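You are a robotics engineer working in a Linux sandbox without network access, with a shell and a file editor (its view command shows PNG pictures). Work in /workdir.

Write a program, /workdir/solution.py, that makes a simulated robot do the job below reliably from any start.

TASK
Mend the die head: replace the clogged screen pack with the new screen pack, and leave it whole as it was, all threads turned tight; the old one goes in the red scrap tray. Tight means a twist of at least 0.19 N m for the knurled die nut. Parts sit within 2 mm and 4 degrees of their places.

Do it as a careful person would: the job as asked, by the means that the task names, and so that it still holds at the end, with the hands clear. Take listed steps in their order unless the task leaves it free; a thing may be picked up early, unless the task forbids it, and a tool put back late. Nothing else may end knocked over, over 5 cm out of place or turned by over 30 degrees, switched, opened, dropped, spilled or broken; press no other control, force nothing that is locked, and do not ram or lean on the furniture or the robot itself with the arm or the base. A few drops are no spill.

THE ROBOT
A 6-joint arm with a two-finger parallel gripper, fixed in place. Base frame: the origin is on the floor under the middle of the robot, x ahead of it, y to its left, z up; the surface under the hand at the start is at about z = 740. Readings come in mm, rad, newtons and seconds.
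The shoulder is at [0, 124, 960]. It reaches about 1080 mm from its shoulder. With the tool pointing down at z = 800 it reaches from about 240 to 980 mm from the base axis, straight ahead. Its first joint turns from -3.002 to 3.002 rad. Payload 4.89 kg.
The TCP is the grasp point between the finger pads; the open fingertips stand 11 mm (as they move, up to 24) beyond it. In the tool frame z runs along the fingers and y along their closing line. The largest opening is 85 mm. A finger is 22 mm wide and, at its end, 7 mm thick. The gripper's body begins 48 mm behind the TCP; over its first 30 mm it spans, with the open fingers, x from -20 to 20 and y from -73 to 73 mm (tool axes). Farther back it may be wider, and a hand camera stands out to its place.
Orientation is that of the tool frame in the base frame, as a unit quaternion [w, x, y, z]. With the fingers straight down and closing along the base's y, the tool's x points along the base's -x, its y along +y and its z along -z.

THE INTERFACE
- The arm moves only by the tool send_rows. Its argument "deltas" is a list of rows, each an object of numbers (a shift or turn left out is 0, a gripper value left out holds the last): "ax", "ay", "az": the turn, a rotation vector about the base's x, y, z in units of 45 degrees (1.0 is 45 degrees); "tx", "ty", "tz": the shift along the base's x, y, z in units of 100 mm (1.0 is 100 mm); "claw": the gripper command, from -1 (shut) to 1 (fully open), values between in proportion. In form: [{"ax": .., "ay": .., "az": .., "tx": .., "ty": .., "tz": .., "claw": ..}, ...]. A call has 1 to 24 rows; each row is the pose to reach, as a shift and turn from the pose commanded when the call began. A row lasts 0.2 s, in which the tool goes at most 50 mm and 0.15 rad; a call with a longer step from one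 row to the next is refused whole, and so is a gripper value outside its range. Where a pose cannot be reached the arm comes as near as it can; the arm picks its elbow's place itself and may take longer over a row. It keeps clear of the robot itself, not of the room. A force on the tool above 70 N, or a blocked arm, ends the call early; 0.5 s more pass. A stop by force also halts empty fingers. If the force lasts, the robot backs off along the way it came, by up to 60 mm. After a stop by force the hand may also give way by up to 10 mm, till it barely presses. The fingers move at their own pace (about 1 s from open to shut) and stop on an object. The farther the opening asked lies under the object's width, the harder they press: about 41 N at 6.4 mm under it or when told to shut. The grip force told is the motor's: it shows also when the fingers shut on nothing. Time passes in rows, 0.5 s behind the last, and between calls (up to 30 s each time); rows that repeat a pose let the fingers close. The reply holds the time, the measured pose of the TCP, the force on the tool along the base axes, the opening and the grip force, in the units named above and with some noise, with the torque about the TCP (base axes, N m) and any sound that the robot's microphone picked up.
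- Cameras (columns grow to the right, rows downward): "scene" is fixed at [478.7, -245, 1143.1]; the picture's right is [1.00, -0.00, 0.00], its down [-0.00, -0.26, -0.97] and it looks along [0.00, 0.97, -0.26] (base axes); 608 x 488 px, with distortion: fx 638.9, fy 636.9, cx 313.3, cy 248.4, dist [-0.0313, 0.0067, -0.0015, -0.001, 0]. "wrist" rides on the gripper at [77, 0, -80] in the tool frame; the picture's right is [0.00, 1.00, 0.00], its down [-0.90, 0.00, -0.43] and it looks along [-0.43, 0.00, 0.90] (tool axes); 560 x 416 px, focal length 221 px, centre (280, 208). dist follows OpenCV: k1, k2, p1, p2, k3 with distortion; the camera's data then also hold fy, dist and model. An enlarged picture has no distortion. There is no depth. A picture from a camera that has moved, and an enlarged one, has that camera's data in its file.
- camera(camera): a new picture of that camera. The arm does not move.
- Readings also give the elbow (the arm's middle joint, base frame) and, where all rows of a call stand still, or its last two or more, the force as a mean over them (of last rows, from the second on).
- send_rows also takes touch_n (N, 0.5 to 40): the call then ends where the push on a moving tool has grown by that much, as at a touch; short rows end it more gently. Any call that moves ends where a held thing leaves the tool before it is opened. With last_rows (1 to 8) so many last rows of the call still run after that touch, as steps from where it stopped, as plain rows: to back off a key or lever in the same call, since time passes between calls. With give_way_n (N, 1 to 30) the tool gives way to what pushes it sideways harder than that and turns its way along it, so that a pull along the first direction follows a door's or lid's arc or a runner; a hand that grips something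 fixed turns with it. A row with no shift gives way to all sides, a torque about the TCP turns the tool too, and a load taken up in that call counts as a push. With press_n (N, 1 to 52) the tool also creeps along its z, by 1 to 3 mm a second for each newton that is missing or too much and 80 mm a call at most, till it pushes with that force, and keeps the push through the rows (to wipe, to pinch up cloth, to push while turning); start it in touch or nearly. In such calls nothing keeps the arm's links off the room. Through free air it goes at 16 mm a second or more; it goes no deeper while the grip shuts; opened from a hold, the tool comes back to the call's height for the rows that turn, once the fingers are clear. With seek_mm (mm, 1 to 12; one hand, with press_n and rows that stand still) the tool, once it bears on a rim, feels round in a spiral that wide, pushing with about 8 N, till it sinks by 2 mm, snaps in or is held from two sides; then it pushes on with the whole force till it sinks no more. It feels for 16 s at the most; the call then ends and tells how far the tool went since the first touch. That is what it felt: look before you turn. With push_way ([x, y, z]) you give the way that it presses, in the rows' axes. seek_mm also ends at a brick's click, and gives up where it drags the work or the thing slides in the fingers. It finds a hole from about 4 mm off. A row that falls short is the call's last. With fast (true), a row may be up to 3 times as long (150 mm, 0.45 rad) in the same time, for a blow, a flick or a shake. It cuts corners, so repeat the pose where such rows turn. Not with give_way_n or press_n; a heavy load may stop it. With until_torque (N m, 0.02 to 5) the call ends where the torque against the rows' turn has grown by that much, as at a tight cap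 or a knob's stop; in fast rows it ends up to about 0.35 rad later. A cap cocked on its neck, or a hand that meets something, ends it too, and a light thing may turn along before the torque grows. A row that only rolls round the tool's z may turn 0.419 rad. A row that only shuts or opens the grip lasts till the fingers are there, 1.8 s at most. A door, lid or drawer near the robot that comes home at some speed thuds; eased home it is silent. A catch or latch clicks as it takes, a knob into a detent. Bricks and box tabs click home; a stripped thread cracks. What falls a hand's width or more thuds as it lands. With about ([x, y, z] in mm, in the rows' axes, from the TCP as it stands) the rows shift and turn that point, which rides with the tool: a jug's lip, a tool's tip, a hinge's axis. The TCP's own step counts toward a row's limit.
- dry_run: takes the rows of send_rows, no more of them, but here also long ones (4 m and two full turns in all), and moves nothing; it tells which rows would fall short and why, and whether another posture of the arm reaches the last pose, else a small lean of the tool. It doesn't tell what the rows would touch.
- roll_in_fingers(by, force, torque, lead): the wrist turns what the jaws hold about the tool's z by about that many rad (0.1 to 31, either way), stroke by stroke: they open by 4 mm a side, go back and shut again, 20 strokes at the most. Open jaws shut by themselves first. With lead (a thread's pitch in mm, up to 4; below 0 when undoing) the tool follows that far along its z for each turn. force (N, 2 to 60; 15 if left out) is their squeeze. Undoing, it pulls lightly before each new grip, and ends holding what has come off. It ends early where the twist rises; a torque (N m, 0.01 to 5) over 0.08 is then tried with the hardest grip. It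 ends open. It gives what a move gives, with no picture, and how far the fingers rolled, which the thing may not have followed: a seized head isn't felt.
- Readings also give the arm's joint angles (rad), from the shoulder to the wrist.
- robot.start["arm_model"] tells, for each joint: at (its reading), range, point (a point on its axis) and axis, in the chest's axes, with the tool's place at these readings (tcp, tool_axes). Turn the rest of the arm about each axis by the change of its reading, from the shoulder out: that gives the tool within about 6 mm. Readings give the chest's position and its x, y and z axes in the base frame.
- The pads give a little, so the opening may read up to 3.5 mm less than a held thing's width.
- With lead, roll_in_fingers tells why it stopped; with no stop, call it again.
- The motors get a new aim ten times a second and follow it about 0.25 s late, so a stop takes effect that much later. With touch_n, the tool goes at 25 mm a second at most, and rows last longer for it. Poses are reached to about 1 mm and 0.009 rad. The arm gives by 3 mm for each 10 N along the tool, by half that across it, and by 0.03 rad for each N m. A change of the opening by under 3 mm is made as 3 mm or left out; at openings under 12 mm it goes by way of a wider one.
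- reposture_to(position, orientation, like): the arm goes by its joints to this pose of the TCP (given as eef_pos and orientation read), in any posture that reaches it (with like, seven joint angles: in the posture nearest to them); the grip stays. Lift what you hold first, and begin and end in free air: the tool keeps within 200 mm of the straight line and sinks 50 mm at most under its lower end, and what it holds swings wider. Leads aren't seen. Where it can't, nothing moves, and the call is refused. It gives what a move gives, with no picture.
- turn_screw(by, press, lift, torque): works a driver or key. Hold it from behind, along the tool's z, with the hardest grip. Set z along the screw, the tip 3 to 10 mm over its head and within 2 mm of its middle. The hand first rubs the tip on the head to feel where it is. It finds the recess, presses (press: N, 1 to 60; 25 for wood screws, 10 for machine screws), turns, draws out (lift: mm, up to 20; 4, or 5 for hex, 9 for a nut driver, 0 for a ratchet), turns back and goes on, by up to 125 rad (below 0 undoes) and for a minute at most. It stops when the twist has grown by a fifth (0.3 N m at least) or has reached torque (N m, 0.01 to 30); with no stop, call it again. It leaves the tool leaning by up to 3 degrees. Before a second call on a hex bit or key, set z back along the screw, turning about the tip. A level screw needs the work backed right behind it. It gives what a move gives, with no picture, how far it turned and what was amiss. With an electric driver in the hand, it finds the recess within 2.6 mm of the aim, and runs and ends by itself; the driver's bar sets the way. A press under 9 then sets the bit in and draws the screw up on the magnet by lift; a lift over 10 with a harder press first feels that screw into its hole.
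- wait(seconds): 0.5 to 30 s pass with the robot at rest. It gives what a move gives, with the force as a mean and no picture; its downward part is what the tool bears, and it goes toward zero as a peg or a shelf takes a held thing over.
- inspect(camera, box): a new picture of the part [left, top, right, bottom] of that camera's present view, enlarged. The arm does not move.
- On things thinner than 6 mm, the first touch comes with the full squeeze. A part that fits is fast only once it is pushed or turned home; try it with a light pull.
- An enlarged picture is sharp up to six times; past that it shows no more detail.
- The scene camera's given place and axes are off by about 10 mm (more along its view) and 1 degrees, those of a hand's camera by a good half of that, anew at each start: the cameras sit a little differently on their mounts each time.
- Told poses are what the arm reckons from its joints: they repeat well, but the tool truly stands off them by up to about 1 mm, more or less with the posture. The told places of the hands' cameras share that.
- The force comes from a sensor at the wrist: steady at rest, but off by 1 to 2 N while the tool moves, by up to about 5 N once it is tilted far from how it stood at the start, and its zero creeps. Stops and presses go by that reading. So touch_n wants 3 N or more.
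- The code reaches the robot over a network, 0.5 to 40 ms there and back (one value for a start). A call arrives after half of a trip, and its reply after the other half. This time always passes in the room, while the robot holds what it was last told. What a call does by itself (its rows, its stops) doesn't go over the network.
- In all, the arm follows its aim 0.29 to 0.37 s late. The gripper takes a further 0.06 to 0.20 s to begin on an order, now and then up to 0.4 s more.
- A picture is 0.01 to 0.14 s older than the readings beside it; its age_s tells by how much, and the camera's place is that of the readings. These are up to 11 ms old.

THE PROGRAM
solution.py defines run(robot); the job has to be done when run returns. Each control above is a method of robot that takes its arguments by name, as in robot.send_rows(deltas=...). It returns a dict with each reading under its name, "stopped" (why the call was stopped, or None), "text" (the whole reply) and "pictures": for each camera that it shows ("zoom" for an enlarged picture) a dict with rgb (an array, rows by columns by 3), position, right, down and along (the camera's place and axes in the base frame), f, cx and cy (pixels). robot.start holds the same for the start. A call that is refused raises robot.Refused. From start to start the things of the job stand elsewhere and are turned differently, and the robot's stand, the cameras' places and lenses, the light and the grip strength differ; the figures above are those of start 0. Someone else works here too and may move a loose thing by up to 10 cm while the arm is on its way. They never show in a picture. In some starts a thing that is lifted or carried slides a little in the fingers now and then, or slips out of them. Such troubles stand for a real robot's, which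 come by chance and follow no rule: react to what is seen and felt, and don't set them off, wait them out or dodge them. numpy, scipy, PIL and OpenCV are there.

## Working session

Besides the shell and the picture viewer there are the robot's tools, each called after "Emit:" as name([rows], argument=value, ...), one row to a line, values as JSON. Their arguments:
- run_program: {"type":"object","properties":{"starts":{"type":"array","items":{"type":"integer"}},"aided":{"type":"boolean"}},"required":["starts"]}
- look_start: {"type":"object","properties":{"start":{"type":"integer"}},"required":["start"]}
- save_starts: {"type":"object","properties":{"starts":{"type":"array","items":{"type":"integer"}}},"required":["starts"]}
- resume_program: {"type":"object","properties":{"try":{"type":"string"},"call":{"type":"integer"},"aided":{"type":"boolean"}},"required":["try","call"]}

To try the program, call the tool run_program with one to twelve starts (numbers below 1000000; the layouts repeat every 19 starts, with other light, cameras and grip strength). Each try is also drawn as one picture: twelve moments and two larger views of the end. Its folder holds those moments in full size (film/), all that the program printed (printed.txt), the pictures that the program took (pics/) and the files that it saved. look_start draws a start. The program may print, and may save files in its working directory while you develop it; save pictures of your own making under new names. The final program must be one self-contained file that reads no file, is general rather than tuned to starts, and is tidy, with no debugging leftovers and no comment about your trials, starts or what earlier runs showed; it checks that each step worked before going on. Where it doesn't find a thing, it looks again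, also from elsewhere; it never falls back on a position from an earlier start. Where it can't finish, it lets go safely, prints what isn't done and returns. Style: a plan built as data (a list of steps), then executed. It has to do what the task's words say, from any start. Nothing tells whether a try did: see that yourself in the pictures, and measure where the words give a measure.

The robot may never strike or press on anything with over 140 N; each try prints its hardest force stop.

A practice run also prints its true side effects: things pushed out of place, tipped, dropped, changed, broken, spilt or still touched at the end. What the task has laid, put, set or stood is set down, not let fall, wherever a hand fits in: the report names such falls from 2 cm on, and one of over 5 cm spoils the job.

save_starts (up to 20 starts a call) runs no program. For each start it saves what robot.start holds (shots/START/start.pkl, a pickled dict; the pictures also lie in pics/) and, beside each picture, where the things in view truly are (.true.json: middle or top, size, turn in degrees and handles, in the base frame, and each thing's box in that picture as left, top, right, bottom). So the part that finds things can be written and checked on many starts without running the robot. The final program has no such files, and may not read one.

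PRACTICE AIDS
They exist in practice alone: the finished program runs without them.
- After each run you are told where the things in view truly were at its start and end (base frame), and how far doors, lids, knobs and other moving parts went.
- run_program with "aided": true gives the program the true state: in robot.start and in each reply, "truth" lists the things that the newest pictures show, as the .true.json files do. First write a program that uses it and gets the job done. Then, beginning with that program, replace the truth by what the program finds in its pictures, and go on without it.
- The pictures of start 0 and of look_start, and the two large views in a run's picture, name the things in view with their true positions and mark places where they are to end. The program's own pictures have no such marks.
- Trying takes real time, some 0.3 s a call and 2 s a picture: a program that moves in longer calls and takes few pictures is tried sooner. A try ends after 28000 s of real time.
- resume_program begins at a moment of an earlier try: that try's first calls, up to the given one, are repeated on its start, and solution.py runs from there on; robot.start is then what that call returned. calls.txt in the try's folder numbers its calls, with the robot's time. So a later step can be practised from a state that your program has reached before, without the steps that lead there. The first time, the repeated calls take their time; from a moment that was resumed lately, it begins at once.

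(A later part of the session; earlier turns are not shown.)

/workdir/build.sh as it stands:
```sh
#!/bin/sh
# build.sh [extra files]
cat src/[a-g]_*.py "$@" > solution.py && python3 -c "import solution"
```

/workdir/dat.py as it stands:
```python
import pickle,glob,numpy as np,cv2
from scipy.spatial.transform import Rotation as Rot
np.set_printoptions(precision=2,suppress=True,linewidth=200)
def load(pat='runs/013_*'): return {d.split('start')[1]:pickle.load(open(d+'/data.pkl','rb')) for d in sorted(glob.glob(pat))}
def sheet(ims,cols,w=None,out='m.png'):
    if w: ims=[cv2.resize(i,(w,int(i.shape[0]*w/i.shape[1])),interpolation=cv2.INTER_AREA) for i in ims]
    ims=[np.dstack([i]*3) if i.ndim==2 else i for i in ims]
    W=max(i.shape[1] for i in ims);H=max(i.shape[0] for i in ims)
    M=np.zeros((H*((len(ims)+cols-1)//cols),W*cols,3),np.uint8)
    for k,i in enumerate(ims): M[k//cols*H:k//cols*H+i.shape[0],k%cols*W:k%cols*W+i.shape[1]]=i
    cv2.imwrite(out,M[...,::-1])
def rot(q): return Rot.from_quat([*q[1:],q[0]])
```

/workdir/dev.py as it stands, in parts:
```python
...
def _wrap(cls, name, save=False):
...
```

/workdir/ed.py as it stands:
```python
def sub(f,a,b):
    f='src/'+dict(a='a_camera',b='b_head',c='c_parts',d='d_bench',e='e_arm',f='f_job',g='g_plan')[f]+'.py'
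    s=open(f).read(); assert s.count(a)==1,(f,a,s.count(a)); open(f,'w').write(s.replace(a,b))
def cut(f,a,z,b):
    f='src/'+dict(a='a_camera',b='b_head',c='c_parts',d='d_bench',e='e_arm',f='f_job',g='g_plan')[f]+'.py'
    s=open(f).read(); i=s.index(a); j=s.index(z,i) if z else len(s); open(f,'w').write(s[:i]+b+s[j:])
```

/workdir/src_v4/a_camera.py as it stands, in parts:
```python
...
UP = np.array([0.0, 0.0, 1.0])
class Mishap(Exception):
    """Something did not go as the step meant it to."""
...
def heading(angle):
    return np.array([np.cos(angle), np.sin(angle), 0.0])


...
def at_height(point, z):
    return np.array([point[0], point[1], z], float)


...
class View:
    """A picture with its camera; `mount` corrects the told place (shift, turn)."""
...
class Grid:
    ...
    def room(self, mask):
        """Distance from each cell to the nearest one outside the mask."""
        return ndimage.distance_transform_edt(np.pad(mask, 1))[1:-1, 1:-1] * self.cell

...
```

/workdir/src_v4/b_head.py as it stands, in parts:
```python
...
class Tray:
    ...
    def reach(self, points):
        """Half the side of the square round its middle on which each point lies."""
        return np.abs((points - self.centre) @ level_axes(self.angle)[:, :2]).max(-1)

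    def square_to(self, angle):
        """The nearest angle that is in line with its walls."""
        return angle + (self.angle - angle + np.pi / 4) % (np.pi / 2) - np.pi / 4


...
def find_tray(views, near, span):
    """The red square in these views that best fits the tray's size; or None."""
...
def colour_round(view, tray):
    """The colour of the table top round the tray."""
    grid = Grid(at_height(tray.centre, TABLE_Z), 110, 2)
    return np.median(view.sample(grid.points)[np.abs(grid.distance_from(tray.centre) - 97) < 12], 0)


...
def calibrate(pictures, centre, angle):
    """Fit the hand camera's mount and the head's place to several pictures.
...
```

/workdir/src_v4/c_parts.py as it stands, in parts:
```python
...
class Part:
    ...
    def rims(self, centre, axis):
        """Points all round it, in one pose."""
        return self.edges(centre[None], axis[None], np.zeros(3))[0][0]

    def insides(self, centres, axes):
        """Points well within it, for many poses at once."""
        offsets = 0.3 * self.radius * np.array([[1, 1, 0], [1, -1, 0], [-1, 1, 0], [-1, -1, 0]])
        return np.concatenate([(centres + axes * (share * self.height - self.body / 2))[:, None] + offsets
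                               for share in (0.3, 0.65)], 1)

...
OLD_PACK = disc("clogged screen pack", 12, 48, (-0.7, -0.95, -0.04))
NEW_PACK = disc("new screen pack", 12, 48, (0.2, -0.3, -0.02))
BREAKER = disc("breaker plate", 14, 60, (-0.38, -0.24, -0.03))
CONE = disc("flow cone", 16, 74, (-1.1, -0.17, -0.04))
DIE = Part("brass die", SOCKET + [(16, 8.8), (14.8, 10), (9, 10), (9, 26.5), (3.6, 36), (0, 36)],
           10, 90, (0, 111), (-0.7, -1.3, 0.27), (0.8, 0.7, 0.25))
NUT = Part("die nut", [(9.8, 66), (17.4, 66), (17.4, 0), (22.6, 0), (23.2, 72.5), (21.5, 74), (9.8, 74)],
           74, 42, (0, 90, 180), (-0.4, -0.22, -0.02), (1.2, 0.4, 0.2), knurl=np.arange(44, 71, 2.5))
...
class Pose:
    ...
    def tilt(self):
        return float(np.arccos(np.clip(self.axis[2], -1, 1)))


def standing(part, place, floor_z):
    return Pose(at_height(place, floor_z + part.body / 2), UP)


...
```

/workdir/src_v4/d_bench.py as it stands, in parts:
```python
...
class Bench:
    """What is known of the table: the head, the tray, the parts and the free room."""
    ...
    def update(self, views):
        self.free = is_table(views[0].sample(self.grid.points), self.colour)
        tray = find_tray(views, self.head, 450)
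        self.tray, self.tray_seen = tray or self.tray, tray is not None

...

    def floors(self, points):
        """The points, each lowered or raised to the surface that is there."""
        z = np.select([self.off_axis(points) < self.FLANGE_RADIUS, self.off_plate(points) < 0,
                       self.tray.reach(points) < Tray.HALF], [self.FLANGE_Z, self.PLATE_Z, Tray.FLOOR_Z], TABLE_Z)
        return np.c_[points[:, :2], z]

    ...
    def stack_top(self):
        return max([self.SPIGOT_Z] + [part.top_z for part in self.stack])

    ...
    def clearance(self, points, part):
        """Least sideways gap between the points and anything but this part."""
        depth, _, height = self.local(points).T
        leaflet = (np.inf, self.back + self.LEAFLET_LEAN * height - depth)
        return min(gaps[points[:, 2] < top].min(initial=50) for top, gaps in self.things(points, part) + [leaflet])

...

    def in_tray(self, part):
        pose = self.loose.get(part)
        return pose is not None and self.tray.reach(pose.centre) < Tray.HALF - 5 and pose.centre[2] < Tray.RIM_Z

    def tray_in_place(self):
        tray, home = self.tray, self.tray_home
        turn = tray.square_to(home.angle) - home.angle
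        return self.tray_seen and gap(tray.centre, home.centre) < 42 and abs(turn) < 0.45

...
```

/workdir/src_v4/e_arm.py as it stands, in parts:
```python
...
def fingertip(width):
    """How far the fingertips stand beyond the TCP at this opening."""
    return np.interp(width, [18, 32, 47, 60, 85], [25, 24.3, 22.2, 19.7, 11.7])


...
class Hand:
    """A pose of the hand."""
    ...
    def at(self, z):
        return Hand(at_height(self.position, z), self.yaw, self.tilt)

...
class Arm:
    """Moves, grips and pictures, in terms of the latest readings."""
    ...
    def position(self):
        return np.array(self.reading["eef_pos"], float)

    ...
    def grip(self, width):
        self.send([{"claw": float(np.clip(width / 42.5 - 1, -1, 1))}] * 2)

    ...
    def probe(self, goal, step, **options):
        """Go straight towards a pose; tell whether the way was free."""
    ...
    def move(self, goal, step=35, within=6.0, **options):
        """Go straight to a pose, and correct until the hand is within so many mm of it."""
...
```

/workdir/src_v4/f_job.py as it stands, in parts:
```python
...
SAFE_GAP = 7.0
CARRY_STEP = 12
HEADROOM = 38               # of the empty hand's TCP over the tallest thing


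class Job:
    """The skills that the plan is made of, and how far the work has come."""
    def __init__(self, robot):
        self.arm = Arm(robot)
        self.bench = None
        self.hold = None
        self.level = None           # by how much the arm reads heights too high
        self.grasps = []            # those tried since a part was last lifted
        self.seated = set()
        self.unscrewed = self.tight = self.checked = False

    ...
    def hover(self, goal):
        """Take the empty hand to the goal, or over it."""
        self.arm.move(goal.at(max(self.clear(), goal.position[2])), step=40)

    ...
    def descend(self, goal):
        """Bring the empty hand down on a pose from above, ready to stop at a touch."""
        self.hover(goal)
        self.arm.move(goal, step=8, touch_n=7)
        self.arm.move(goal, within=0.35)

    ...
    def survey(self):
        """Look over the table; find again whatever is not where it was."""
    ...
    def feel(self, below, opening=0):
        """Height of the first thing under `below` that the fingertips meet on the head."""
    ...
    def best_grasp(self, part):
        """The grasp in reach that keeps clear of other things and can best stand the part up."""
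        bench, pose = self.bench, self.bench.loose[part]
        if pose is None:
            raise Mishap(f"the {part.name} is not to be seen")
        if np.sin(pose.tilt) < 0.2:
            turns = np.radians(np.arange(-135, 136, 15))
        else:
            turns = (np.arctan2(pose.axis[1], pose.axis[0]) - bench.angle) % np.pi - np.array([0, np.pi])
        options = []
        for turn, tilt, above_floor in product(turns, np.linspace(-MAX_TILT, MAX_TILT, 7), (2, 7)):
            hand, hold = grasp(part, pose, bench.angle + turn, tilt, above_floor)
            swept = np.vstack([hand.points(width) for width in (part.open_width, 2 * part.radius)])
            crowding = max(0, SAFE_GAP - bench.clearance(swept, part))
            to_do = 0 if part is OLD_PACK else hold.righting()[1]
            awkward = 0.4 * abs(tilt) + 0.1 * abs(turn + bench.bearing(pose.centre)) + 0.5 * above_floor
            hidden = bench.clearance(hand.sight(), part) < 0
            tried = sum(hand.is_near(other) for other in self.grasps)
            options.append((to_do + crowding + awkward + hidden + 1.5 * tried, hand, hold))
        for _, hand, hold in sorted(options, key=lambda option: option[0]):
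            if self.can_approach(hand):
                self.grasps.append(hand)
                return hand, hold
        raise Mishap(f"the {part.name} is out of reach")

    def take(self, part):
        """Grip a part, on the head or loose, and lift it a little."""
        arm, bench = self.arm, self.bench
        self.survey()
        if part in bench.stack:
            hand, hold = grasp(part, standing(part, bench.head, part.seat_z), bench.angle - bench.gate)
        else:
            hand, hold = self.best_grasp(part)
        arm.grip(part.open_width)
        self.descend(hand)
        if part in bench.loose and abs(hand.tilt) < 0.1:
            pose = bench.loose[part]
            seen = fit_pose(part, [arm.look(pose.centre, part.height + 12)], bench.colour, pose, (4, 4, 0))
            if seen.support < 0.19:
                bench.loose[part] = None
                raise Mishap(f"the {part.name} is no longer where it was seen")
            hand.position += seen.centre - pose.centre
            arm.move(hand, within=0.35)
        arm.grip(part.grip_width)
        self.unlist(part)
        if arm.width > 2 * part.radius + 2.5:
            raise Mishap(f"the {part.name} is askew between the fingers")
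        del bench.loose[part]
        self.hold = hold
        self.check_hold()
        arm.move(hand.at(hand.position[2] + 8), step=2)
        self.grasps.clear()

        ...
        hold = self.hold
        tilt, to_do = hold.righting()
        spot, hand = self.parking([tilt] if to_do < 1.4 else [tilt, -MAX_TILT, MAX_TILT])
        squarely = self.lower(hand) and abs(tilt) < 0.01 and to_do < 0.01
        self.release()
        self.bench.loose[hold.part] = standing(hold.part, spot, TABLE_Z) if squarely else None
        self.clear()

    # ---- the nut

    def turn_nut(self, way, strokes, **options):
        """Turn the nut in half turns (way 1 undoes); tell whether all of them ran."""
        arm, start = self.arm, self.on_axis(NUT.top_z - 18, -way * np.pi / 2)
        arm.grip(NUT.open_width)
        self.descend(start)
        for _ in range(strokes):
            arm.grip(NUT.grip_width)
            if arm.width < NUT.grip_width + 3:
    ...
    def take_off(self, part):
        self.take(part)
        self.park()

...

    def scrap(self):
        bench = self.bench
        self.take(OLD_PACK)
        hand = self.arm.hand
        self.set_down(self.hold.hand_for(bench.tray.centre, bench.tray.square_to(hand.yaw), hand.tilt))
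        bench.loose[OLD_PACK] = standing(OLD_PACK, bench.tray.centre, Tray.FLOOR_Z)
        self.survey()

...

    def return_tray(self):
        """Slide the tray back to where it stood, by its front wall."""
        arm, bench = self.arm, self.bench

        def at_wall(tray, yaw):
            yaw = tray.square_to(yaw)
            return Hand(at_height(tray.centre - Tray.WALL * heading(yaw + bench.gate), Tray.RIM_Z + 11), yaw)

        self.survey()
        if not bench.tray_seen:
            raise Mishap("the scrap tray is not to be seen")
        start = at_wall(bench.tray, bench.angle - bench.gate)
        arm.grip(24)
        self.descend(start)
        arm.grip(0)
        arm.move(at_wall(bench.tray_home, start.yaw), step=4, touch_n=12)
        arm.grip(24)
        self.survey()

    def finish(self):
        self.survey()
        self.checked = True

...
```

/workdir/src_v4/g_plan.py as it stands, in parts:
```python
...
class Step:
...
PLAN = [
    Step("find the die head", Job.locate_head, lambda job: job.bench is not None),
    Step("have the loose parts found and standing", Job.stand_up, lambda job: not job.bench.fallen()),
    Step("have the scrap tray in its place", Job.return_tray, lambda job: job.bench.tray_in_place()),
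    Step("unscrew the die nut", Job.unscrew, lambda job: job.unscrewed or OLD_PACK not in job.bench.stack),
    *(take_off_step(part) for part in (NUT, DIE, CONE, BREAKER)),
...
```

View /workdir/m.png

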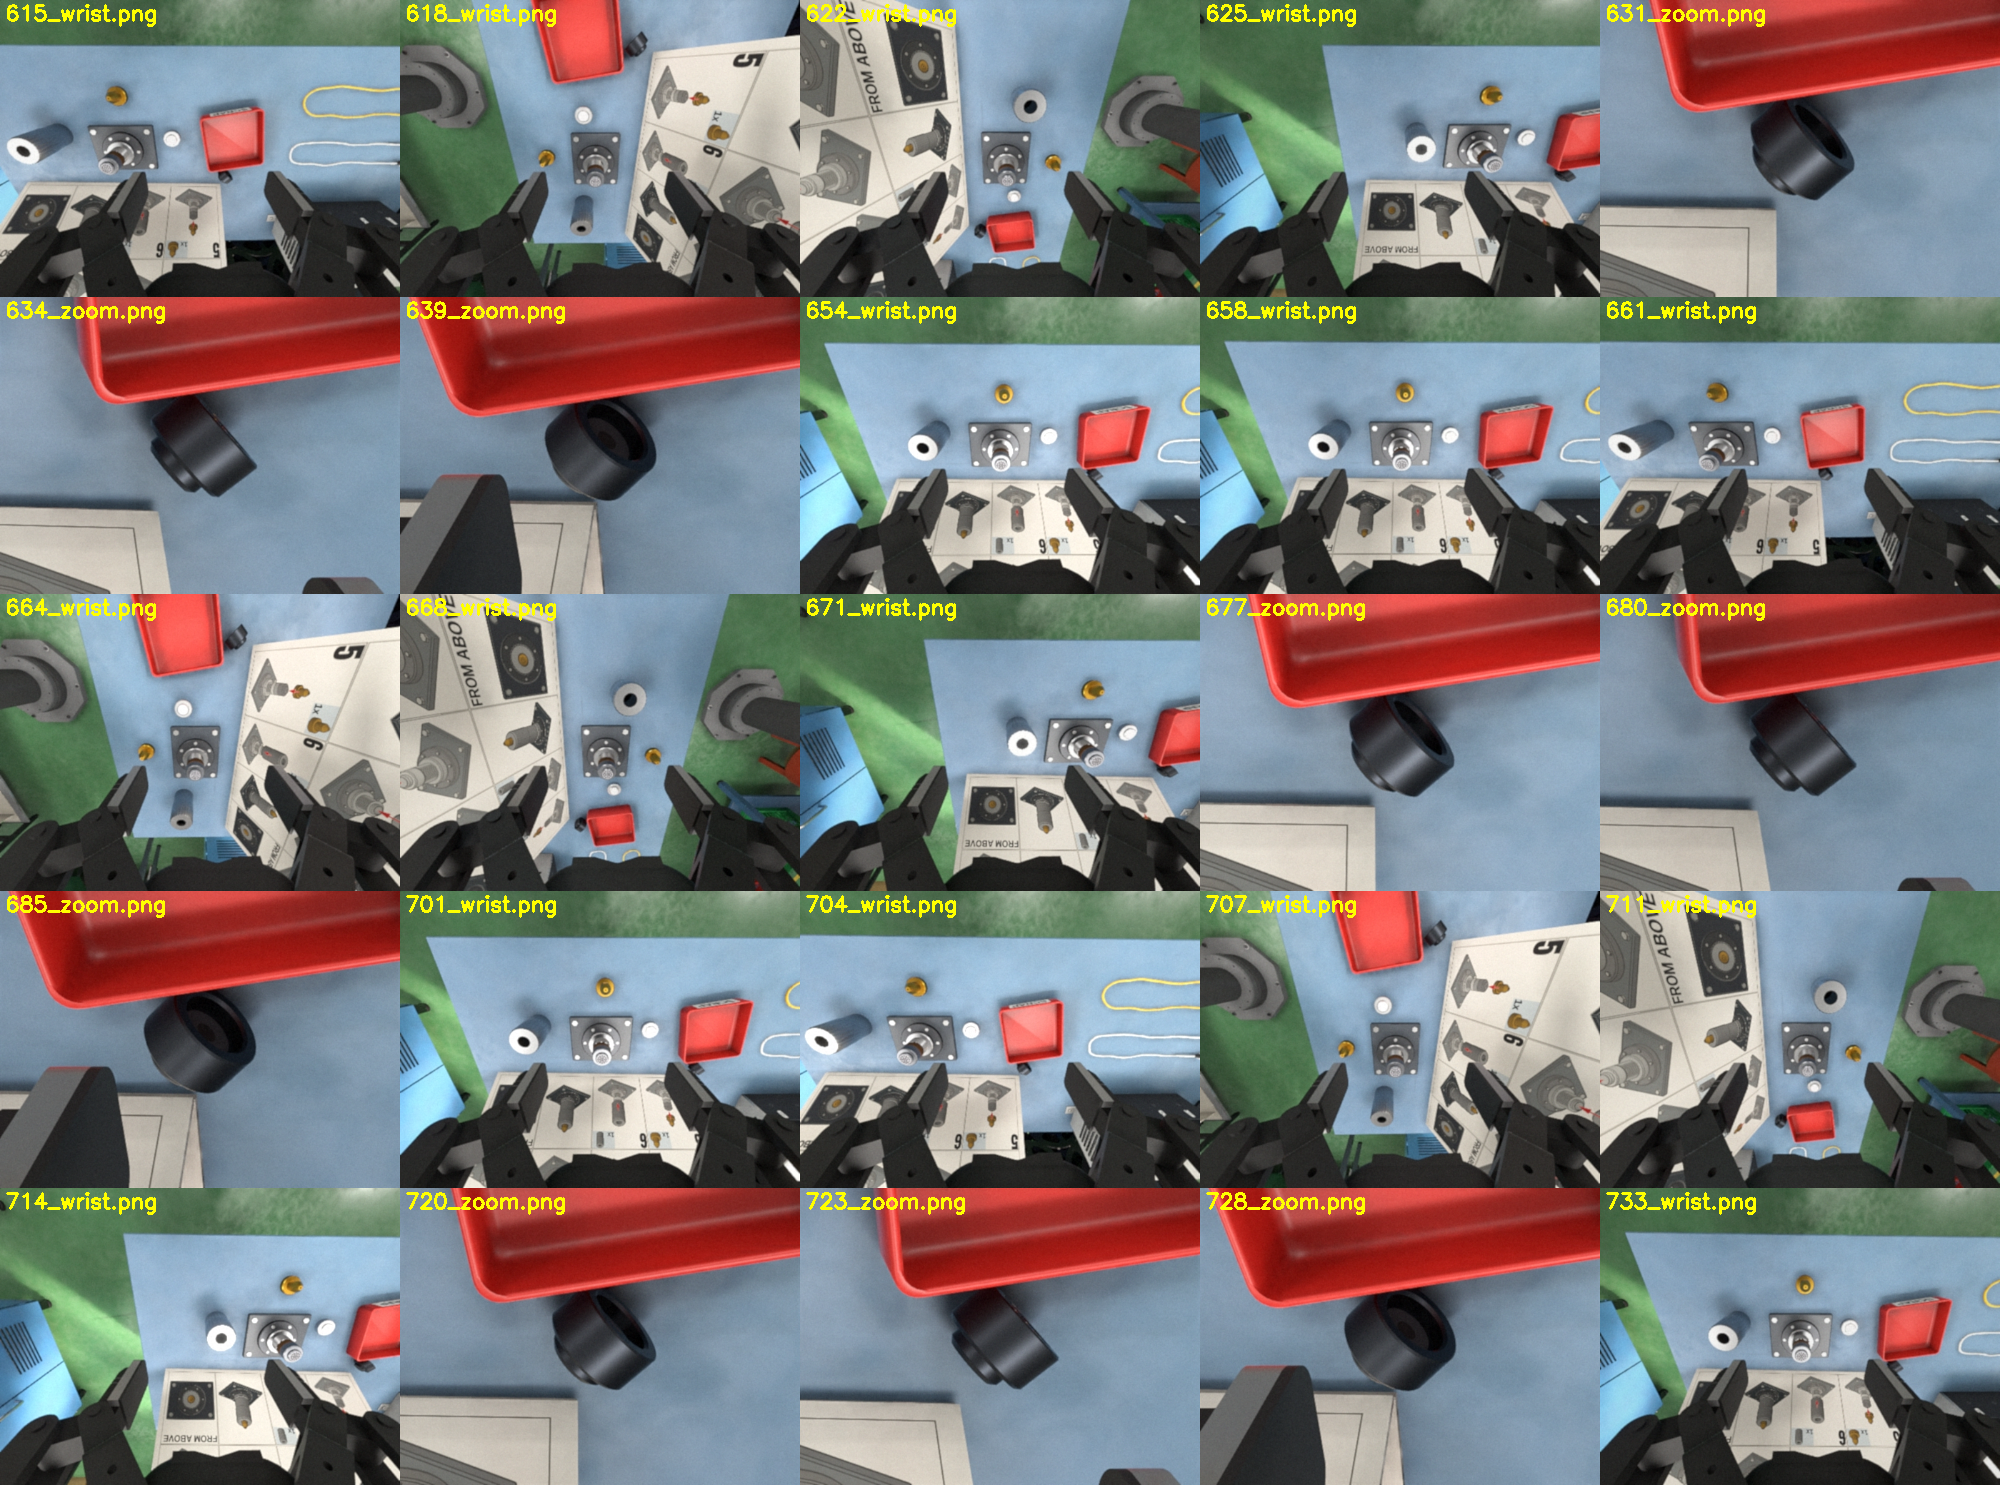

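```bash
cd /workdir; cat ed.py; cat lp.py; cat lg.sh; sed -n 225,262p runs/031_start5028/calls.txt | tr '\n' ';'; diff -r src src_v4 && echo same
```

```text
def sub(f,a,b):
    f='src/'+dict(a='a_camera',b='b_head',c='c_parts',d='d_bench',e='e_arm',f='f_job',g='g_plan')[f]+'.py'
    s=open(f).read(); assert s.count(a)==1,(f,a,s.count(a)); open(f,'w').write(s.replace(a,b))
def cut(f,a,z,b):
    f='src/'+dict(a='a_camera',b='b_head',c='c_parts',d='d_bench',e='e_arm',f='f_job',g='g_plan')[f]+'.py'
    s=open(f).read(); i=s.index(a); j=s.index(z,i) if z else len(s); open(f,'w').write(s[:i]+b+s[j:])
from dat import *
import time,glob
for f in sorted(glob.glob('src/[a-d]_*.py')): exec(compile(open(f).read(),f,'exec'))
PARTS={'knurled die nut':NUT,**{p.name:p for p in(OLD_PACK,NEW_PACK,BREAKER,CONE,DIE)}}
def draw(v,part,pose,txt='',im=None,col=(255,0,255)):
    im=v.rgb.copy() if im is None else im
    P,T,vis=part.edges(pose.centre[None],pose.axis[None],v.origin)
    for q in v.project(P[0][vis[0]]): cv2.circle(im,(int(q[0]*8),int(q[1]*8)),9,col,-1,cv2.LINE_AA,3)
    cv2.putText(im,txt,(5,25),0,.8,(0,255,0),2)
    return im
NAME={'die nut':'knurled die nut'}
BYNAME={p.name:p for p in PARTS.values()}
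def mkbench(r):
    b=Bench.__new__(Bench); b.__dict__.update(r['bench']); b.grid=Grid(b.head,390,3); b.tray=Tray(*b.tray)
    b.stack=[BYNAME[n] for n in b.stack]; b.loose={BYNAME[n]:q and Pose(*q) for n,q in b.loose.items()}
    if b.__dict__.get('first_views'): b.first_views=[View(p,r['mount']) for p in b.first_views]
    return b
def recs(pat):
    for d in sorted(glob.glob(pat)):
        try: R=pickle.load(open(d+'/data.pkl','rb'))
        except FileNotFoundError: continue
        for r in R:
            r['run']=d.split('start')[1]; r['views']=[View(p,r['mount']) for p in r['pics']]; r['T']=r['truth'].get(NAME.get(r['part'],r['part'])); yield r
#!/bin/sh
# lg.sh dir from-pattern count
grep -v "roll\|out of reach\|STEP" runs/$1/log.txt | sed -n "/$2/,\$p" | head -$3 | sed "s/a move was stopped: stopped in//; s/; the commanded pose.*')/')/; s/the force on the tool changed by as much as was asked/TOUCH/; s/'<lambda>', //; s/( *) //; s/  */ /g; s/Mishap//; s/(\[[^P]*\])) ->/ ->/" | cut -c1-${4:-170}
225 353.1 s send_rows;226 356.6 s send_rows;227 358.6 s send_rows;228 359.7 s send_rows;229 360.7 s send_rows;230 361.8 s send_rows;231 362.8 s send_rows;232 367.9 s send_rows;233 372.9 s send_rows;234 376.9 s send_rows;235 377.9 s send_rows;236 379.0 s send_rows;237 381.0 s send_rows;238 381.0 s dry_run;239 382.5 s send_rows;240 382.5 s camera;241 382.8 s dry_run;242 384.4 s send_rows;243 384.4 s camera;244 384.4 s dry_run;245 387.9 s send_rows;246 387.9 s camera;247 387.9 s dry_run;248 393.0 s send_rows;249 394.4 s send_rows;250 394.5 s camera;251 394.5 s dry_run;252 397.9 s send_rows;253 398.0 s camera;254 402.1 s dry_run;255 402.2 s dry_run;256 402.2 s dry_run;257 405.0 s send_rows;258 405.0 s inspect;259 405.0 s dry_run;260 406.5 s send_rows;261 406.5 s inspect;262 406.5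 s dry_run;same
```

```bash
cd /workdir; python3 - <<'E'
from ed import *
sub('f','''        self.grasps = []            # those tried since a part was last lifted
''','''        self.grasps = []            # those tried since a part was last lifted
        self.hemmed_in = None       # a loose part that the fingers could not get round
''')
sub('f','''        bench, pose = self.bench, self.bench.loose[part]
        if pose is None:
            raise Mishap(f"the {part.name} is not to be seen")
        if np.sin(pose.tilt) < 0.2:
            turns = np.radians(np.arange(-135, 136, 15))
        else:
            turns = (np.arctan2(pose.axis[1], pose.axis[0]) - bench.angle) % np.pi - np.array([0, np.pi])
''','''        bench, pose = self.bench, self.bench.pose_of(part)
        turns = bench.turns_along(pose.axis) if pose.lying else np.radians(np.arange(-135, 136, 15))
''')
sub('f','''        arm.grip(part.open_width)
        self.descend(hand)
        if part in bench.loose and abs(hand.tilt) < 0.1:
''','''        arm.grip(part.open_width)
        self.hemmed_in = part if part in bench.loose else None
        self.descend(hand)
        self.hemmed_in = None
        if part in bench.loose and abs(hand.tilt) < 0.1:
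''')
sub('f','''    def scrap(self):
''','''    def make_room(self):
        """Roll or slide the hemmed-in part a little way towards the open, under the shut fingertips."""
        arm, bench = self.arm, self.bench
        part, self.hemmed_in = self.hemmed_in, None
        self.survey()
        pose = bench.pose_of(part)
        way = bench.way_out(part)
        start = part.summit(pose.centre, pose.axis) + UP * fingertip(0) - way * ROLL_STROKE / 4 * pose.lying
        hands = [Hand(start, bench.angle + turn) for turn in bench.turns_along(way)]
        hand = max(filter(self.can_approach, hands), key=lambda hand: bench.clearance(hand.points(0), part),
                   default=None)
        if hand is None:
            raise Mishap(f"the {part.name} is out of reach")
        self.hover(hand)
        arm.grip(0)
        self.descend(hand.at(start[2] + 5))
        bench.loose[part] = None
        if arm.probe(hand.at(start[2] - 5), 1.2, touch_n=4):
            raise Mishap(f"the {part.name} is not under the fingertips")
        arm.probe(Hand(arm.position + ROLL_STROKE * way, hand.yaw), 1.6, press_n=4)
        arm.move(arm.hand.at(arm.position[2] + 8), step=2)
        self.survey()

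    def scrap(self):
''')
sub('f','''CARRY_STEP = 12
''','''CARRY_STEP = 12
ROLL_STROKE = 32            # a part rolls half as far, and stays under the fingertips
''')
sub('c','''    def insides(self, centres, axes):
''','''    def summit(self, centre, axis):
        """The middle of its highest points, in one pose."""
        points = self.rims(centre, axis)
        return points[points[:, 2] > points[:, 2].max() - 0.8].mean(0)

    def insides(self, centres, axes):
''')
sub('c','''        return float(np.arccos(np.clip(self.axis[2], -1, 1)))
''','''        return float(np.arccos(np.clip(self.axis[2], -1, 1)))

    @property
    def lying(self):
        return np.sin(self.tilt) > 0.2
''')
sub('d','''    def floors(self, points):
''','''    def turns_along(self, direction):
        """The two turns from the head's angle that are in line with a direction."""
        return (np.arctan2(direction[1], direction[0]) - self.angle) % np.pi - np.array([0, np.pi])

    def floors(self, points):
''')
sub('d','''    def in_tray(self, part):
''','''    def pose_of(self, part):
        if self.loose[part] is None:
            raise Mishap(f"the {part.name} is not to be seen")
        return self.loose[part]

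    def way_out(self, part):
        """Of the directions in which a loose part can roll or slide, the one with most room."""
        pose = self.pose_of(part)
        across = np.arctan2(pose.axis[1], pose.axis[0]) + np.pi / 2
        ways = [heading(across + turn) for turn in np.radians(np.arange(0, 360, 180 if pose.lying else 30))]
        distances = part.radius + np.arange(0, 30, 3)
        return max(ways, key=lambda way: self.clearance(pose.centre - 6 * UP + np.outer(distances, way), part))

    def in_tray(self, part):
''')
sub('g','''    Step("have the loose parts found and standing"''','''    Step("have room for the fingers round the loose parts", Job.make_room, lambda job: job.hemmed_in is None),
    Step("have the loose parts found and standing"''')
E
cat > res.py <<'E'
# ---- practice only: rebuild the state of an earlier try from its pictures
import json as _js, glob as _gl, os as _os
RES = dict(dir='/workdir/runs/031_start5028/pics/', head=(690, 596), stack=[OLD_PACK, BREAKER], loose=[NEW_PACK, NUT, DIE, CONE])
def _pic(f):
    j = _js.load(open(f[:-4] + '.json')); p = {k: np.array(j[k]) for k in ('position', 'right', 'down', 'along')}
    p.update(f=j['f'], cx=j['cx'], cy=j['cy'], rgb=cv2.imread(f)[..., ::-1].copy()); return p
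def _files(k): return sorted(_gl.glob(RES['dir'] + '*_%s.png' % k), key=lambda f: int(_os.path.basename(f).split('_')[0]))
_init = Arm.__init__
def _ai(self, robot):
    class R: start = {**robot.start, **robot.camera(camera='wrist')}
    R.start = {**robot.wait(seconds=0.5), 'pictures': R.start['pictures']}
    _init(self, R); self.robot = robot
Arm.__init__ = _ai
def _locate(self):
    mount, head, ang, ok = calibrate([_pic(f) for f in _files('zoom')[:4]], np.array([*RES['head'], 740.]), np.pi / 4)
    W = [View(_pic(f), mount) for f in _files('wrist')[2:8]]
    tray = find_tray(W[:1], head, 450); self.arm.mount = mount; self.arm.front = ang
    b = self.bench = Bench(head, ang, tray, colour_round(W[0], tray), W[0]); b.first_views = W[1:]
    b.stack = list(RES['stack']); b.loose = dict.fromkeys(RES['loose']); self.unscrewed = True
    self.level = self.feel(b.stack_top() + 9) - b.stack_top()
PLAN[0] = Step(PLAN[0].text, _locate, PLAN[0].done)
_wrap(Bench, 'way_out')
E
./build.sh dev.py res.py; awk 'length>120' src/*.py
```

```text
(no output)
```

Emit:
resume_program(try="031_start5028", call=240)

```text
start 5028: the program ran to its end; ended at 1653 s after 796 calls; force stops 0; side effects: none; picture: runs/032_start5028/film.png
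truly, at the start (base frame, mm): new screen pack middle [609.0, 648.0, 748.0], turned 46.0 degrees; brass die middle [690.0, 596.0, 848.0], turned -45.0 degrees; knurled die nut middle [690.0, 596.0, 811.0], turned -45.0 degrees; die scrap top [550.0, 715.0, 744.0], turned -45.0 degrees
truly, at the end (base frame, mm): new screen pack middle [691.0, 596.0, 796.0], turned 31.0 degrees; brass die middle [691.0, 596.0, 848.0], turned -45.0 degrees; knurled die nut middle [690.0, 596.0, 811.0], turned 111.0 degrees; clogged screen pack middle [524.0, 722.0, 752.0], turned -33.0 degrees; die scrap top [523.0, 721.0, 744.0], turned -38.0 degrees; die head leaflet middle [832.0, 711.0, 873.0], turned -47.0 degrees; red scrap tray middle [523.0, 721.0, 755.0], turned -38.0 degrees
have the loose parts found and standing: a move was stopped: stopped in row 11: the force on the tool changed by as much as was asked; the commanded pose now lies on the row's line, as far along as the tool got
have room for the fingers round the loose parts: the flow cone is out of reach
have the loose parts found and standing: a move was stopped: stopped in row 11: the force on the tool changed by as much as was asked; the commanded pose now lies on the row's line, as far along as the tool got
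have room for the fingers round the loose parts: the flow cone is out of reach
have the loose parts found and standing: a move was stopped: stopped in row 10: the force on the tool changed by as much as was asked; the commanded pose now lies on the row's line, as far along as the tool got
have room for the fingers round the loose parts: the flow cone is out of reach
have the loose parts found and standing: a move was stopped: stopped in row 12: the force on the tool changed by as much as was asked; the commanded pose now lies on the row's line, as far along as the tool got
have room for the fingers round the loose parts: the flow cone is out of reach
nut tightened to 0.45 N m
done: the die head is whole, with the new screen pack in it
```

```bash
cd /workdir; ./lg.sh 032_start5028 "feel" 90 200; grep -n "out of reach" runs/032_start5028/log.txt | head -3
```

```text
 399.9 feel (828.00) -> 817.50
 399.9 bench [690.32 596.36 740. ] angle 44.8 back 85 [-6.2 7.41 1.88 0. 0.01 0.01] [138.91 161.8 182.05]
 420.0 search (new screen pack ()) -> Pose([609.3 647.4 746. ] tilt 0 az 0 s 0.77*1.00)
 456.4 examine (new screen pack Pose([609.3 647.4 746. ] tilt 0 az 0 s 0.77*1.00)) -> Pose([608.5 647.7 746. ] tilt 0 az 0 s 0.59*1.00)
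 456.4 search (die nut ()) -> Pose([753.3 491.4 777. ] tilt 0 az 0 s 0.57*1.00)
 492.1 examine (die nut Pose([753.3 491.4 777. ] tilt 0 az 0 s 0.57*1.00)) -> Pose([754.3 491.2 777. ] tilt 0 az 0 s 0.46*0.98)
 492.1 search (brass die ()) -> Pose([615.3 530.4 745. ] tilt 0 az 0 s 0.75*1.00)
 511.7 examine (brass die Pose([615.3 530.4 745. ] tilt 0 az 0 s 0.75*1.00)) -> Pose([615.5 530.2 745. ] tilt 0 az 0 s 0.61*0.99)
 511.7 search (flow cone ()) -> Pose([591.3 776.4 755.7] tilt 139 az 120 s 0.46*1.00)
 537.2 examine (flow cone Pose([591.3 776.4 755.7] tilt 139 az 120 s 0.46*1.00)) -> Pose([590.3 773.7 756. ] tilt 90 az -1 s 0.44*0.99)
 555.3 confirm flow cone s 0.22
 571.0 search (flow cone ()) -> Pose([591.3 776.4 753. ] tilt 180 az 0 s 0.44*1.00)
 583.3 examine (flow cone Pose([591.3 776.4 753. ] tilt 180 az 0 s 0.44*1.00)) -> Pose([590.4 773.6 756. ] tilt 90 az -0 s 0.45*1.00)
 583.3 best_grasp (flow cone) -> (Hand([585.7 773.6 773.7] -0 -15) Hold([ 0. -0. 18.3] [-0.97 0. 0.26]))
 603.1 MISHAP (" row 11: TOUCH; the commanded pose now lies on the row's line, as far along as the tool got") Hand([585.3 773.5 791.7] -0 -15) w 46.4 ['stand_up', 'take_off', 'take', 'descend', 'move'
 612.6 confirm flow cone s 0.18
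 628.3 search (flow cone ()) -> Pose([594.3 773.4 755.7] tilt 139 az 120 s 0.48*1.00)
 638.5 examine (flow cone Pose([594.3 773.4 755.7] tilt 139 az 120 s 0.48*1.00)) -> Pose([590.5 773.6 756. ] tilt 90 az -0 s 0.48*0.98)
 638.5 way_out (flow cone) -> [0.01 1. 0. ]
 656.6 confirm flow cone s 0.21
 672.3 search (flow cone ()) -> Pose([591.3 776.4 755.7] tilt 139 az 120 s 0.47*1.00)
 684.6 examine (flow cone Pose([591.3 776.4 755.7] tilt 139 az 120 s 0.47*1.00)) -> Pose([590.2 773.7 756. ] tilt 90 az -0 s 0.44*0.99)
 699.9 confirm flow cone s 0.19
 715.8 search (flow cone ()) -> Pose([594.3 773.4 755.7] tilt 139 az 120 s 0.46*1.00)
 728.9 examine (flow cone Pose([594.3 773.4 755.7] tilt 139 az 120 s 0.46*1.00)) -> Pose([590.4 773.7 756. ] tilt 90 az -0 s 0.46*1.00)
 728.9 best_grasp (flow cone) -> (Hand([581.3 773.7 771.8] -0 -30) Hold([ 0. 0. 18.3] [-0.87 0. 0.5 ]))
 750.8 MISHAP (" row 11: TOUCH; the commanded pose now lies on the row's line, as far along as the tool got") Hand([581. 773.4 790. ] -0 -30) w 46.4 ['stand_up', 'take_off', 'take', 'descend', 'move']
 760.3 confirm flow cone s 0.18
 776.1 search (flow cone ()) -> Pose([594.3 785.4 755.7] tilt 139 az 120 s 0.57*1.00)
 792.0 examine (flow cone Pose([594.3 785.4 755.7] tilt 139 az 120 s 0.57*1.00)) -> Pose([591.7 786.6 756. ] tilt 90 az 1 s 0.52*1.00)
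 792.0 way_out (flow cone) -> [ 0.01 -1. 0. ]
 816.9 confirm flow cone s 0.29
 833.7 search (flow cone ()) -> Pose([594.3 785.4 755.7] tilt 139 az 120 s 0.57*1.00)
 849.5 examine (flow cone Pose([594.3 785.4 755.7] tilt 139 az 120 s 0.57*1.00)) -> Pose([591.7 786.5 756. ] tilt 90 az 1 s 0.54*0.99)
 870.7 confirm flow cone s 0.39
 870.7 best_grasp (flow cone) -> (Hand([578.7 786.4 768.9] 1 -45) Hold([-0. -0. 18.3] [-0.71 0. 0.71]))
 879.5 MISHAP (" row 10: TOUCH; the commanded pose now lies on the row's line, as far along as the tool got") Hand([578.5 786.5 792.3] 1 -45) w 46.4 ['stand_up', 'take_off', 'take', 'descend', 'move']
 889.4 way_out (flow cone) -> [ 0.01 -1. 0. ]
 895.8 confirm flow cone s 0.34
 898.6 best_grasp (flow cone) -> (Hand([578.7 786.4 768.9] 1 -45) Hold([-0. -0. 18.3] [-0.71 0. 0.71]))
 907.8 MISHAP (" row 12: TOUCH; the commanded pose now lies on the row's line, as far along as the tool got") Hand([579.4 787.1 784. ] 0 -45) w 46.4 ['stand_up', 'take_off', 'take', 'descend', 'move']
 918.4 way_out (flow cone) -> [ 0.01 -1. 0. ]
 927.4 confirm flow cone s 0.38
 927.4 best_grasp (flow cone) -> (Hand([582.5 786.4 771.8] 1 -30) Hold([ 0. -0. 18.3] [-0.87 0. 0.5 ]))
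 942.1 parking ((-0.52 -0.79 0.79)) -> ([552.32 584.36 740. ] Hand([554.7 575.5 771.8] 105 -30))
 955.8 lower flow cone Hand([554.7 575.5 771.8] 105 -30) off [ 0.74 0.28 -0.05] True
 979.5 search (flow cone ()) -> Pose([555.3 584.4 756. ] tilt 90 az 100 s 0.73*1.00)
 994.7 examine (flow cone Pose([555.3 584.4 756. ] tilt 90 az 100 s 0.73*1.00)) -> Pose([552.6 583.9 756. ] tilt 90 az 105 s 0.61*1.00)
1016.5 best_grasp (flow cone) -> (Hand([549.3 596.4 768.9] 105 45) Hold([ 0. 0. 18.3] [-0.71 -0. -0.71]))
1030.8 parking ((-0.79)) -> ([669.32 476.36 740. ] Hand([665.9 463.9 765. ] 75 -45))
1046.3 lower flow cone Hand([665.9 463.9 765. ] 75 -45) off [ 0.57 0.03 -0.56] True
1069.7 search (flow cone ()) -> Pose([669.3 476.4 748. ] tilt 0 az 0 s 0.67*1.00)
1082.0 examine (flow cone Pose([669.3 476.4 748. ] tilt 0 az 0 s 0.67*1.00)) -> Pose([669.5 475.6 748. ] tilt 0 az 0 s 0.76*0.95)
1113.6 parking ((0.00)) -> ([570.32 584.36 740. ] Hand([570.3 584.4 766.3] 15 0))
1131.2 lower breaker plate Hand([570.3 584.4 766.3] 15 0) off [ 0.08 -0.16 -0.1 ] True
1170.4 lower clogged screen pack Hand([524. 721.8 770.4] -39 0) off [ 0.1 -0.42 1.53] True
1182.0 best_grasp (new screen pack) -> (Hand([608.5 647.7 766.3] -30 0) Hold([ 0. -0. 20.3] [-0. 0. -1.]))
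1193.5 lastlook new screen pack shift [0.34 0.32 0. ] s 0.68
1214.1 lower new screen pack Hand([690.3 596.4 814.3] -45 0) off [-0.22 0.24 0.2 ] True
1232.5 feel (814.00) -> 805.40
1237.2 best_grasp (breaker plate) -> (Hand([570.3 584.4 766.3] -0 0) Hold([ 0. -0. 19.3] [-0. 0. -1.]))
1250.9 lastlook breaker plate shift [-0.77 0.29 0. ] s 0.65
1270.7 lower breaker plate Hand([690.3 596.4 826.3] -45 0) off [0.08 0.34 0.2 ] True
1288.8 feel (828.00) -> 819.20
1293.6 best_grasp (flow cone) -> (Hand([669.5 475.6 766.3] 60 0) Hold([-0. 0. 18.3] [-0. -0. -1.]))
1306.5 lastlook flow cone shift [-0.34 -0.22 0. ] s 0.69
1333.6 lower flow cone Hand([690.3 596.4 840.3] -45 0) off [-0.02 0.04 0. ] True
1351.7 feel (844.00) -> 835.40
1356.4 best_grasp (brass die) -> (Hand([615.5 530.2 766.3] 45 0) Hold([ 0. 0. 21.3] [-0. 0. -1.]))
1370.3 lastlook brass die shift [-0.28 0.26 0. ] s 0.63
1395.4 lower brass die Hand([690.3 596.4 856.3] -45 0) off [-0.12 -0.16 -0.3 ] True
1413.6 feel (875.00) -> 866.30
1418.2 best_grasp (die nut) -> (Hand([754.3 491.2 801.3] 120 0) Hold([-0. 0. 24.3] [-0. 0. -1.]))
1432.6 lastlook die nut shift [ 0.68 -1.16 0. ] s 0.38
1476.9 lower die nut Hand([690.3 596.4 843.3] -45 0) off [-0.32 0.54 0.72] True
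1495.4 feel (868.00 28) -> 856.30
1599.7 turn_nut (-1 12) -> False
1618.1 feel (868.00 28) -> 848.20
1648.6 snug_nut -> 0.45
24: 638.5 MISHAP Mishap('the flow cone is out of reach') Hand([505.6 784.8 905.4] 45 -0) w 85.2 ['make_room']
41: 792.0 MISHAP Mishap('the flow cone is out of reach') Hand([496.5 780.  905.3] 44 -0) w 85.2 ['make_room']
53: 889.4 MISHAP Mishap('the flow cone is out of reach') Hand([643.6 550.9 950.7] 45 0) w 85.2 ['make_room']
```

```bash
cd /workdir; cp -r src src_roll; cp src_v4/*.py src/; python3 - <<'E'
from ed import *
sub('f','''        self.grasps = []            # those tried since a part was last lifted
''','''        self.grasps = []            # those tried since a part was last lifted
        self.hemmed_in = None       # a part by the tray that the fingers could not get round
''')
sub('f','''        arm.grip(part.open_width)
        self.descend(hand)
        if part in bench.loose and abs(hand.tilt) < 0.1:
''','''        arm.grip(part.open_width)
        self.hemmed_in = part if bench.by_tray(part) else None
        self.descend(hand)
        self.hemmed_in = None
        if part in bench.loose and abs(hand.tilt) < 0.1:
''')
cut('f','''    def return_tray(self):''','''    def finish(self):''','''    def make_room(self):
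        """Draw the tray away from the part that it hems in, and take that part into the open."""
        part, self.hemmed_in = self.hemmed_in, None
        self.survey()
        if self.bench.by_tray(part):
            self.slide_tray(self.bench.tray_away_from(part))
            self.take_off(part)

    def return_tray(self):
        self.survey()
        self.slide_tray(self.bench.tray_home)
        self.survey()

''')
sub('f','''    # ---- the nut
''','''    def slide_tray(self, goal):
        """Slide the tray to a place by one of its walls: the front one, if the fingers have room there."""
        arm, bench = self.arm, self.bench

        def at_wall(tray, yaw):
            yaw = tray.square_to(yaw)
            return Hand(at_height(tray.centre - Tray.WALL * heading(yaw + bench.gate), Tray.RIM_Z + 11), yaw)

        if not bench.tray_seen:
            raise Mishap("the scrap tray is not to be seen")
        start = max((at_wall(bench.tray, bench.angle + turn) for turn in (-bench.gate, 0)),
                    key=lambda hand: min(bench.clearance(hand.points(24), None), SAFE_GAP))
        arm.grip(24)
        self.descend(start)
        arm.grip(0)
        arm.move(at_wall(goal, start.yaw), step=4, touch_n=12)
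        arm.grip(24)

    # ---- the nut
''')
sub('d','''    def tray_in_place(self):
''','''    def by_tray(self, part):
        """Whether a loose part is outside the tray, with too little room for a finger between them."""
        pose = self.loose.get(part)
        return pose is not None and 0 < self.tray.reach(pose.centre) - Tray.HALF < part.radius + 28

    def tray_away_from(self, part):
        """A place for the tray that is farther from a loose part, on the barest stretch of table."""
        centre = self.loose[part].centre
        trays = [Tray(self.tray.centre + 45 * heading(bearing), self.tray.angle) for bearing in np.arange(0, 6.2, 0.2)]
        return max((tray for tray in trays if tray.reach(centre) > self.tray.reach(centre) + 28),
                   key=lambda tray: np.sum(self.free & (tray.reach(self.grid.points) < Tray.HALF + 5)))

    def tray_in_place(self):
''')
sub('g','''    Step("have the loose parts found and standing"''','''    Step("have room for the fingers beside the scrap tray", Job.make_room, lambda job: job.hemmed_in is None),
    Step("have the loose parts found and standing"''')
E
sed -i "s/_wrap(Bench, 'way_out')//" res.py; cat >> dev.py <<'E'
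_wrap(Bench, 'tray_away_from'); _wrap(Job, 'slide_tray')
E
./build.sh dev.py res.py; awk 'length>120' src/*.py; diff src_v4/f_job.py src/f_job.py | head -80
```

```text
29a30
>         self.hemmed_in = None       # a part by the tray that the fingers could not get round
199a201
>         self.hemmed_in = part if bench.by_tray(part) else None
200a203
>         self.hemmed_in = None
271a275,292
>     def slide_tray(self, goal):
>         """Slide the tray to a place by one of its walls: the front one, if the fingers have room there."""
>         arm, bench = self.arm, self.bench
> 
>         def at_wall(tray, yaw):
>             yaw = tray.square_to(yaw)
>             return Hand(at_height(tray.centre - Tray.WALL * heading(yaw + bench.gate), Tray.RIM_Z + 11), yaw)
> 
>         if not bench.tray_seen:
>             raise Mishap("the scrap tray is not to be seen")
>         start = max((at_wall(bench.tray, bench.angle + turn) for turn in (-bench.gate, 0)),
>                     key=lambda hand: min(bench.clearance(hand.points(24), None), SAFE_GAP))
>         arm.grip(24)
>         self.descend(start)
>         arm.grip(0)
>         arm.move(at_wall(goal, start.yaw), step=4, touch_n=12)
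>         arm.grip(24)
> 
381,387c402,408
<     def return_tray(self):
<         """Slide the tray back to where it stood, by its front wall."""
<         arm, bench = self.arm, self.bench
< 
<         def at_wall(tray, yaw):
<             yaw = tray.square_to(yaw)
<             return Hand(at_height(tray.centre - Tray.WALL * heading(yaw + bench.gate), Tray.RIM_Z + 11), yaw)
---
>     def make_room(self):
>         """Draw the tray away from the part that it hems in, and take that part into the open."""
>         part, self.hemmed_in = self.hemmed_in, None
>         self.survey()
>         if self.bench.by_tray(part):
>             self.slide_tray(self.bench.tray_away_from(part))
>             self.take_off(part)
388a410
>     def return_tray(self):
390,397c412
<         if not bench.tray_seen:
<             raise Mishap("the scrap tray is not to be seen")
<         start = at_wall(bench.tray, bench.angle - bench.gate)
<         arm.grip(24)
<         self.descend(start)
<         arm.grip(0)
<         arm.move(at_wall(bench.tray_home, start.yaw), step=4, touch_n=12)
<         arm.grip(24)
---
>         self.slide_tray(self.bench.tray_home)
```

Emit:
resume_program(try="031_start5028", call=240)

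```text
start 5028: the program ran to its end; ended at 1510 s after 650 calls; force stops 0; side effects: none; picture: runs/033_start5028/film.png
truly, at the start (base frame, mm): new screen pack middle [609.0, 648.0, 748.0], turned 46.0 degrees; brass die middle [690.0, 596.0, 848.0], turned -45.0 degrees; knurled die nut middle [690.0, 596.0, 811.0], turned -45.0 degrees; die scrap top [550.0, 715.0, 744.0], turned -45.0 degrees
truly, at the end (base frame, mm): new screen pack middle [690.0, 596.0, 796.0], turned 30.0 degrees; brass die middle [691.0, 596.0, 848.0], turned -44.0 degrees; knurled die nut middle [690.0, 596.0, 811.0], turned 119.0 degrees; clogged screen pack middle [531.0, 685.0, 752.0], turned -37.0 degrees; die scrap top [531.0, 686.0, 744.0], turned -37.0 degrees; red scrap tray middle [531.0, 686.0, 755.0], turned -37.0 degrees; die head leaflet middle [832.0, 711.0, 873.0], turned -47.0 degrees
have the loose parts found and standing: a move was stopped: stopped in row 11: the force on the tool changed by as much as was asked; the commanded pose now lies on the row's line, as far along as the tool got
nut tightened to 0.52 N m
done: the die head is whole, with the new screen pack in it
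```

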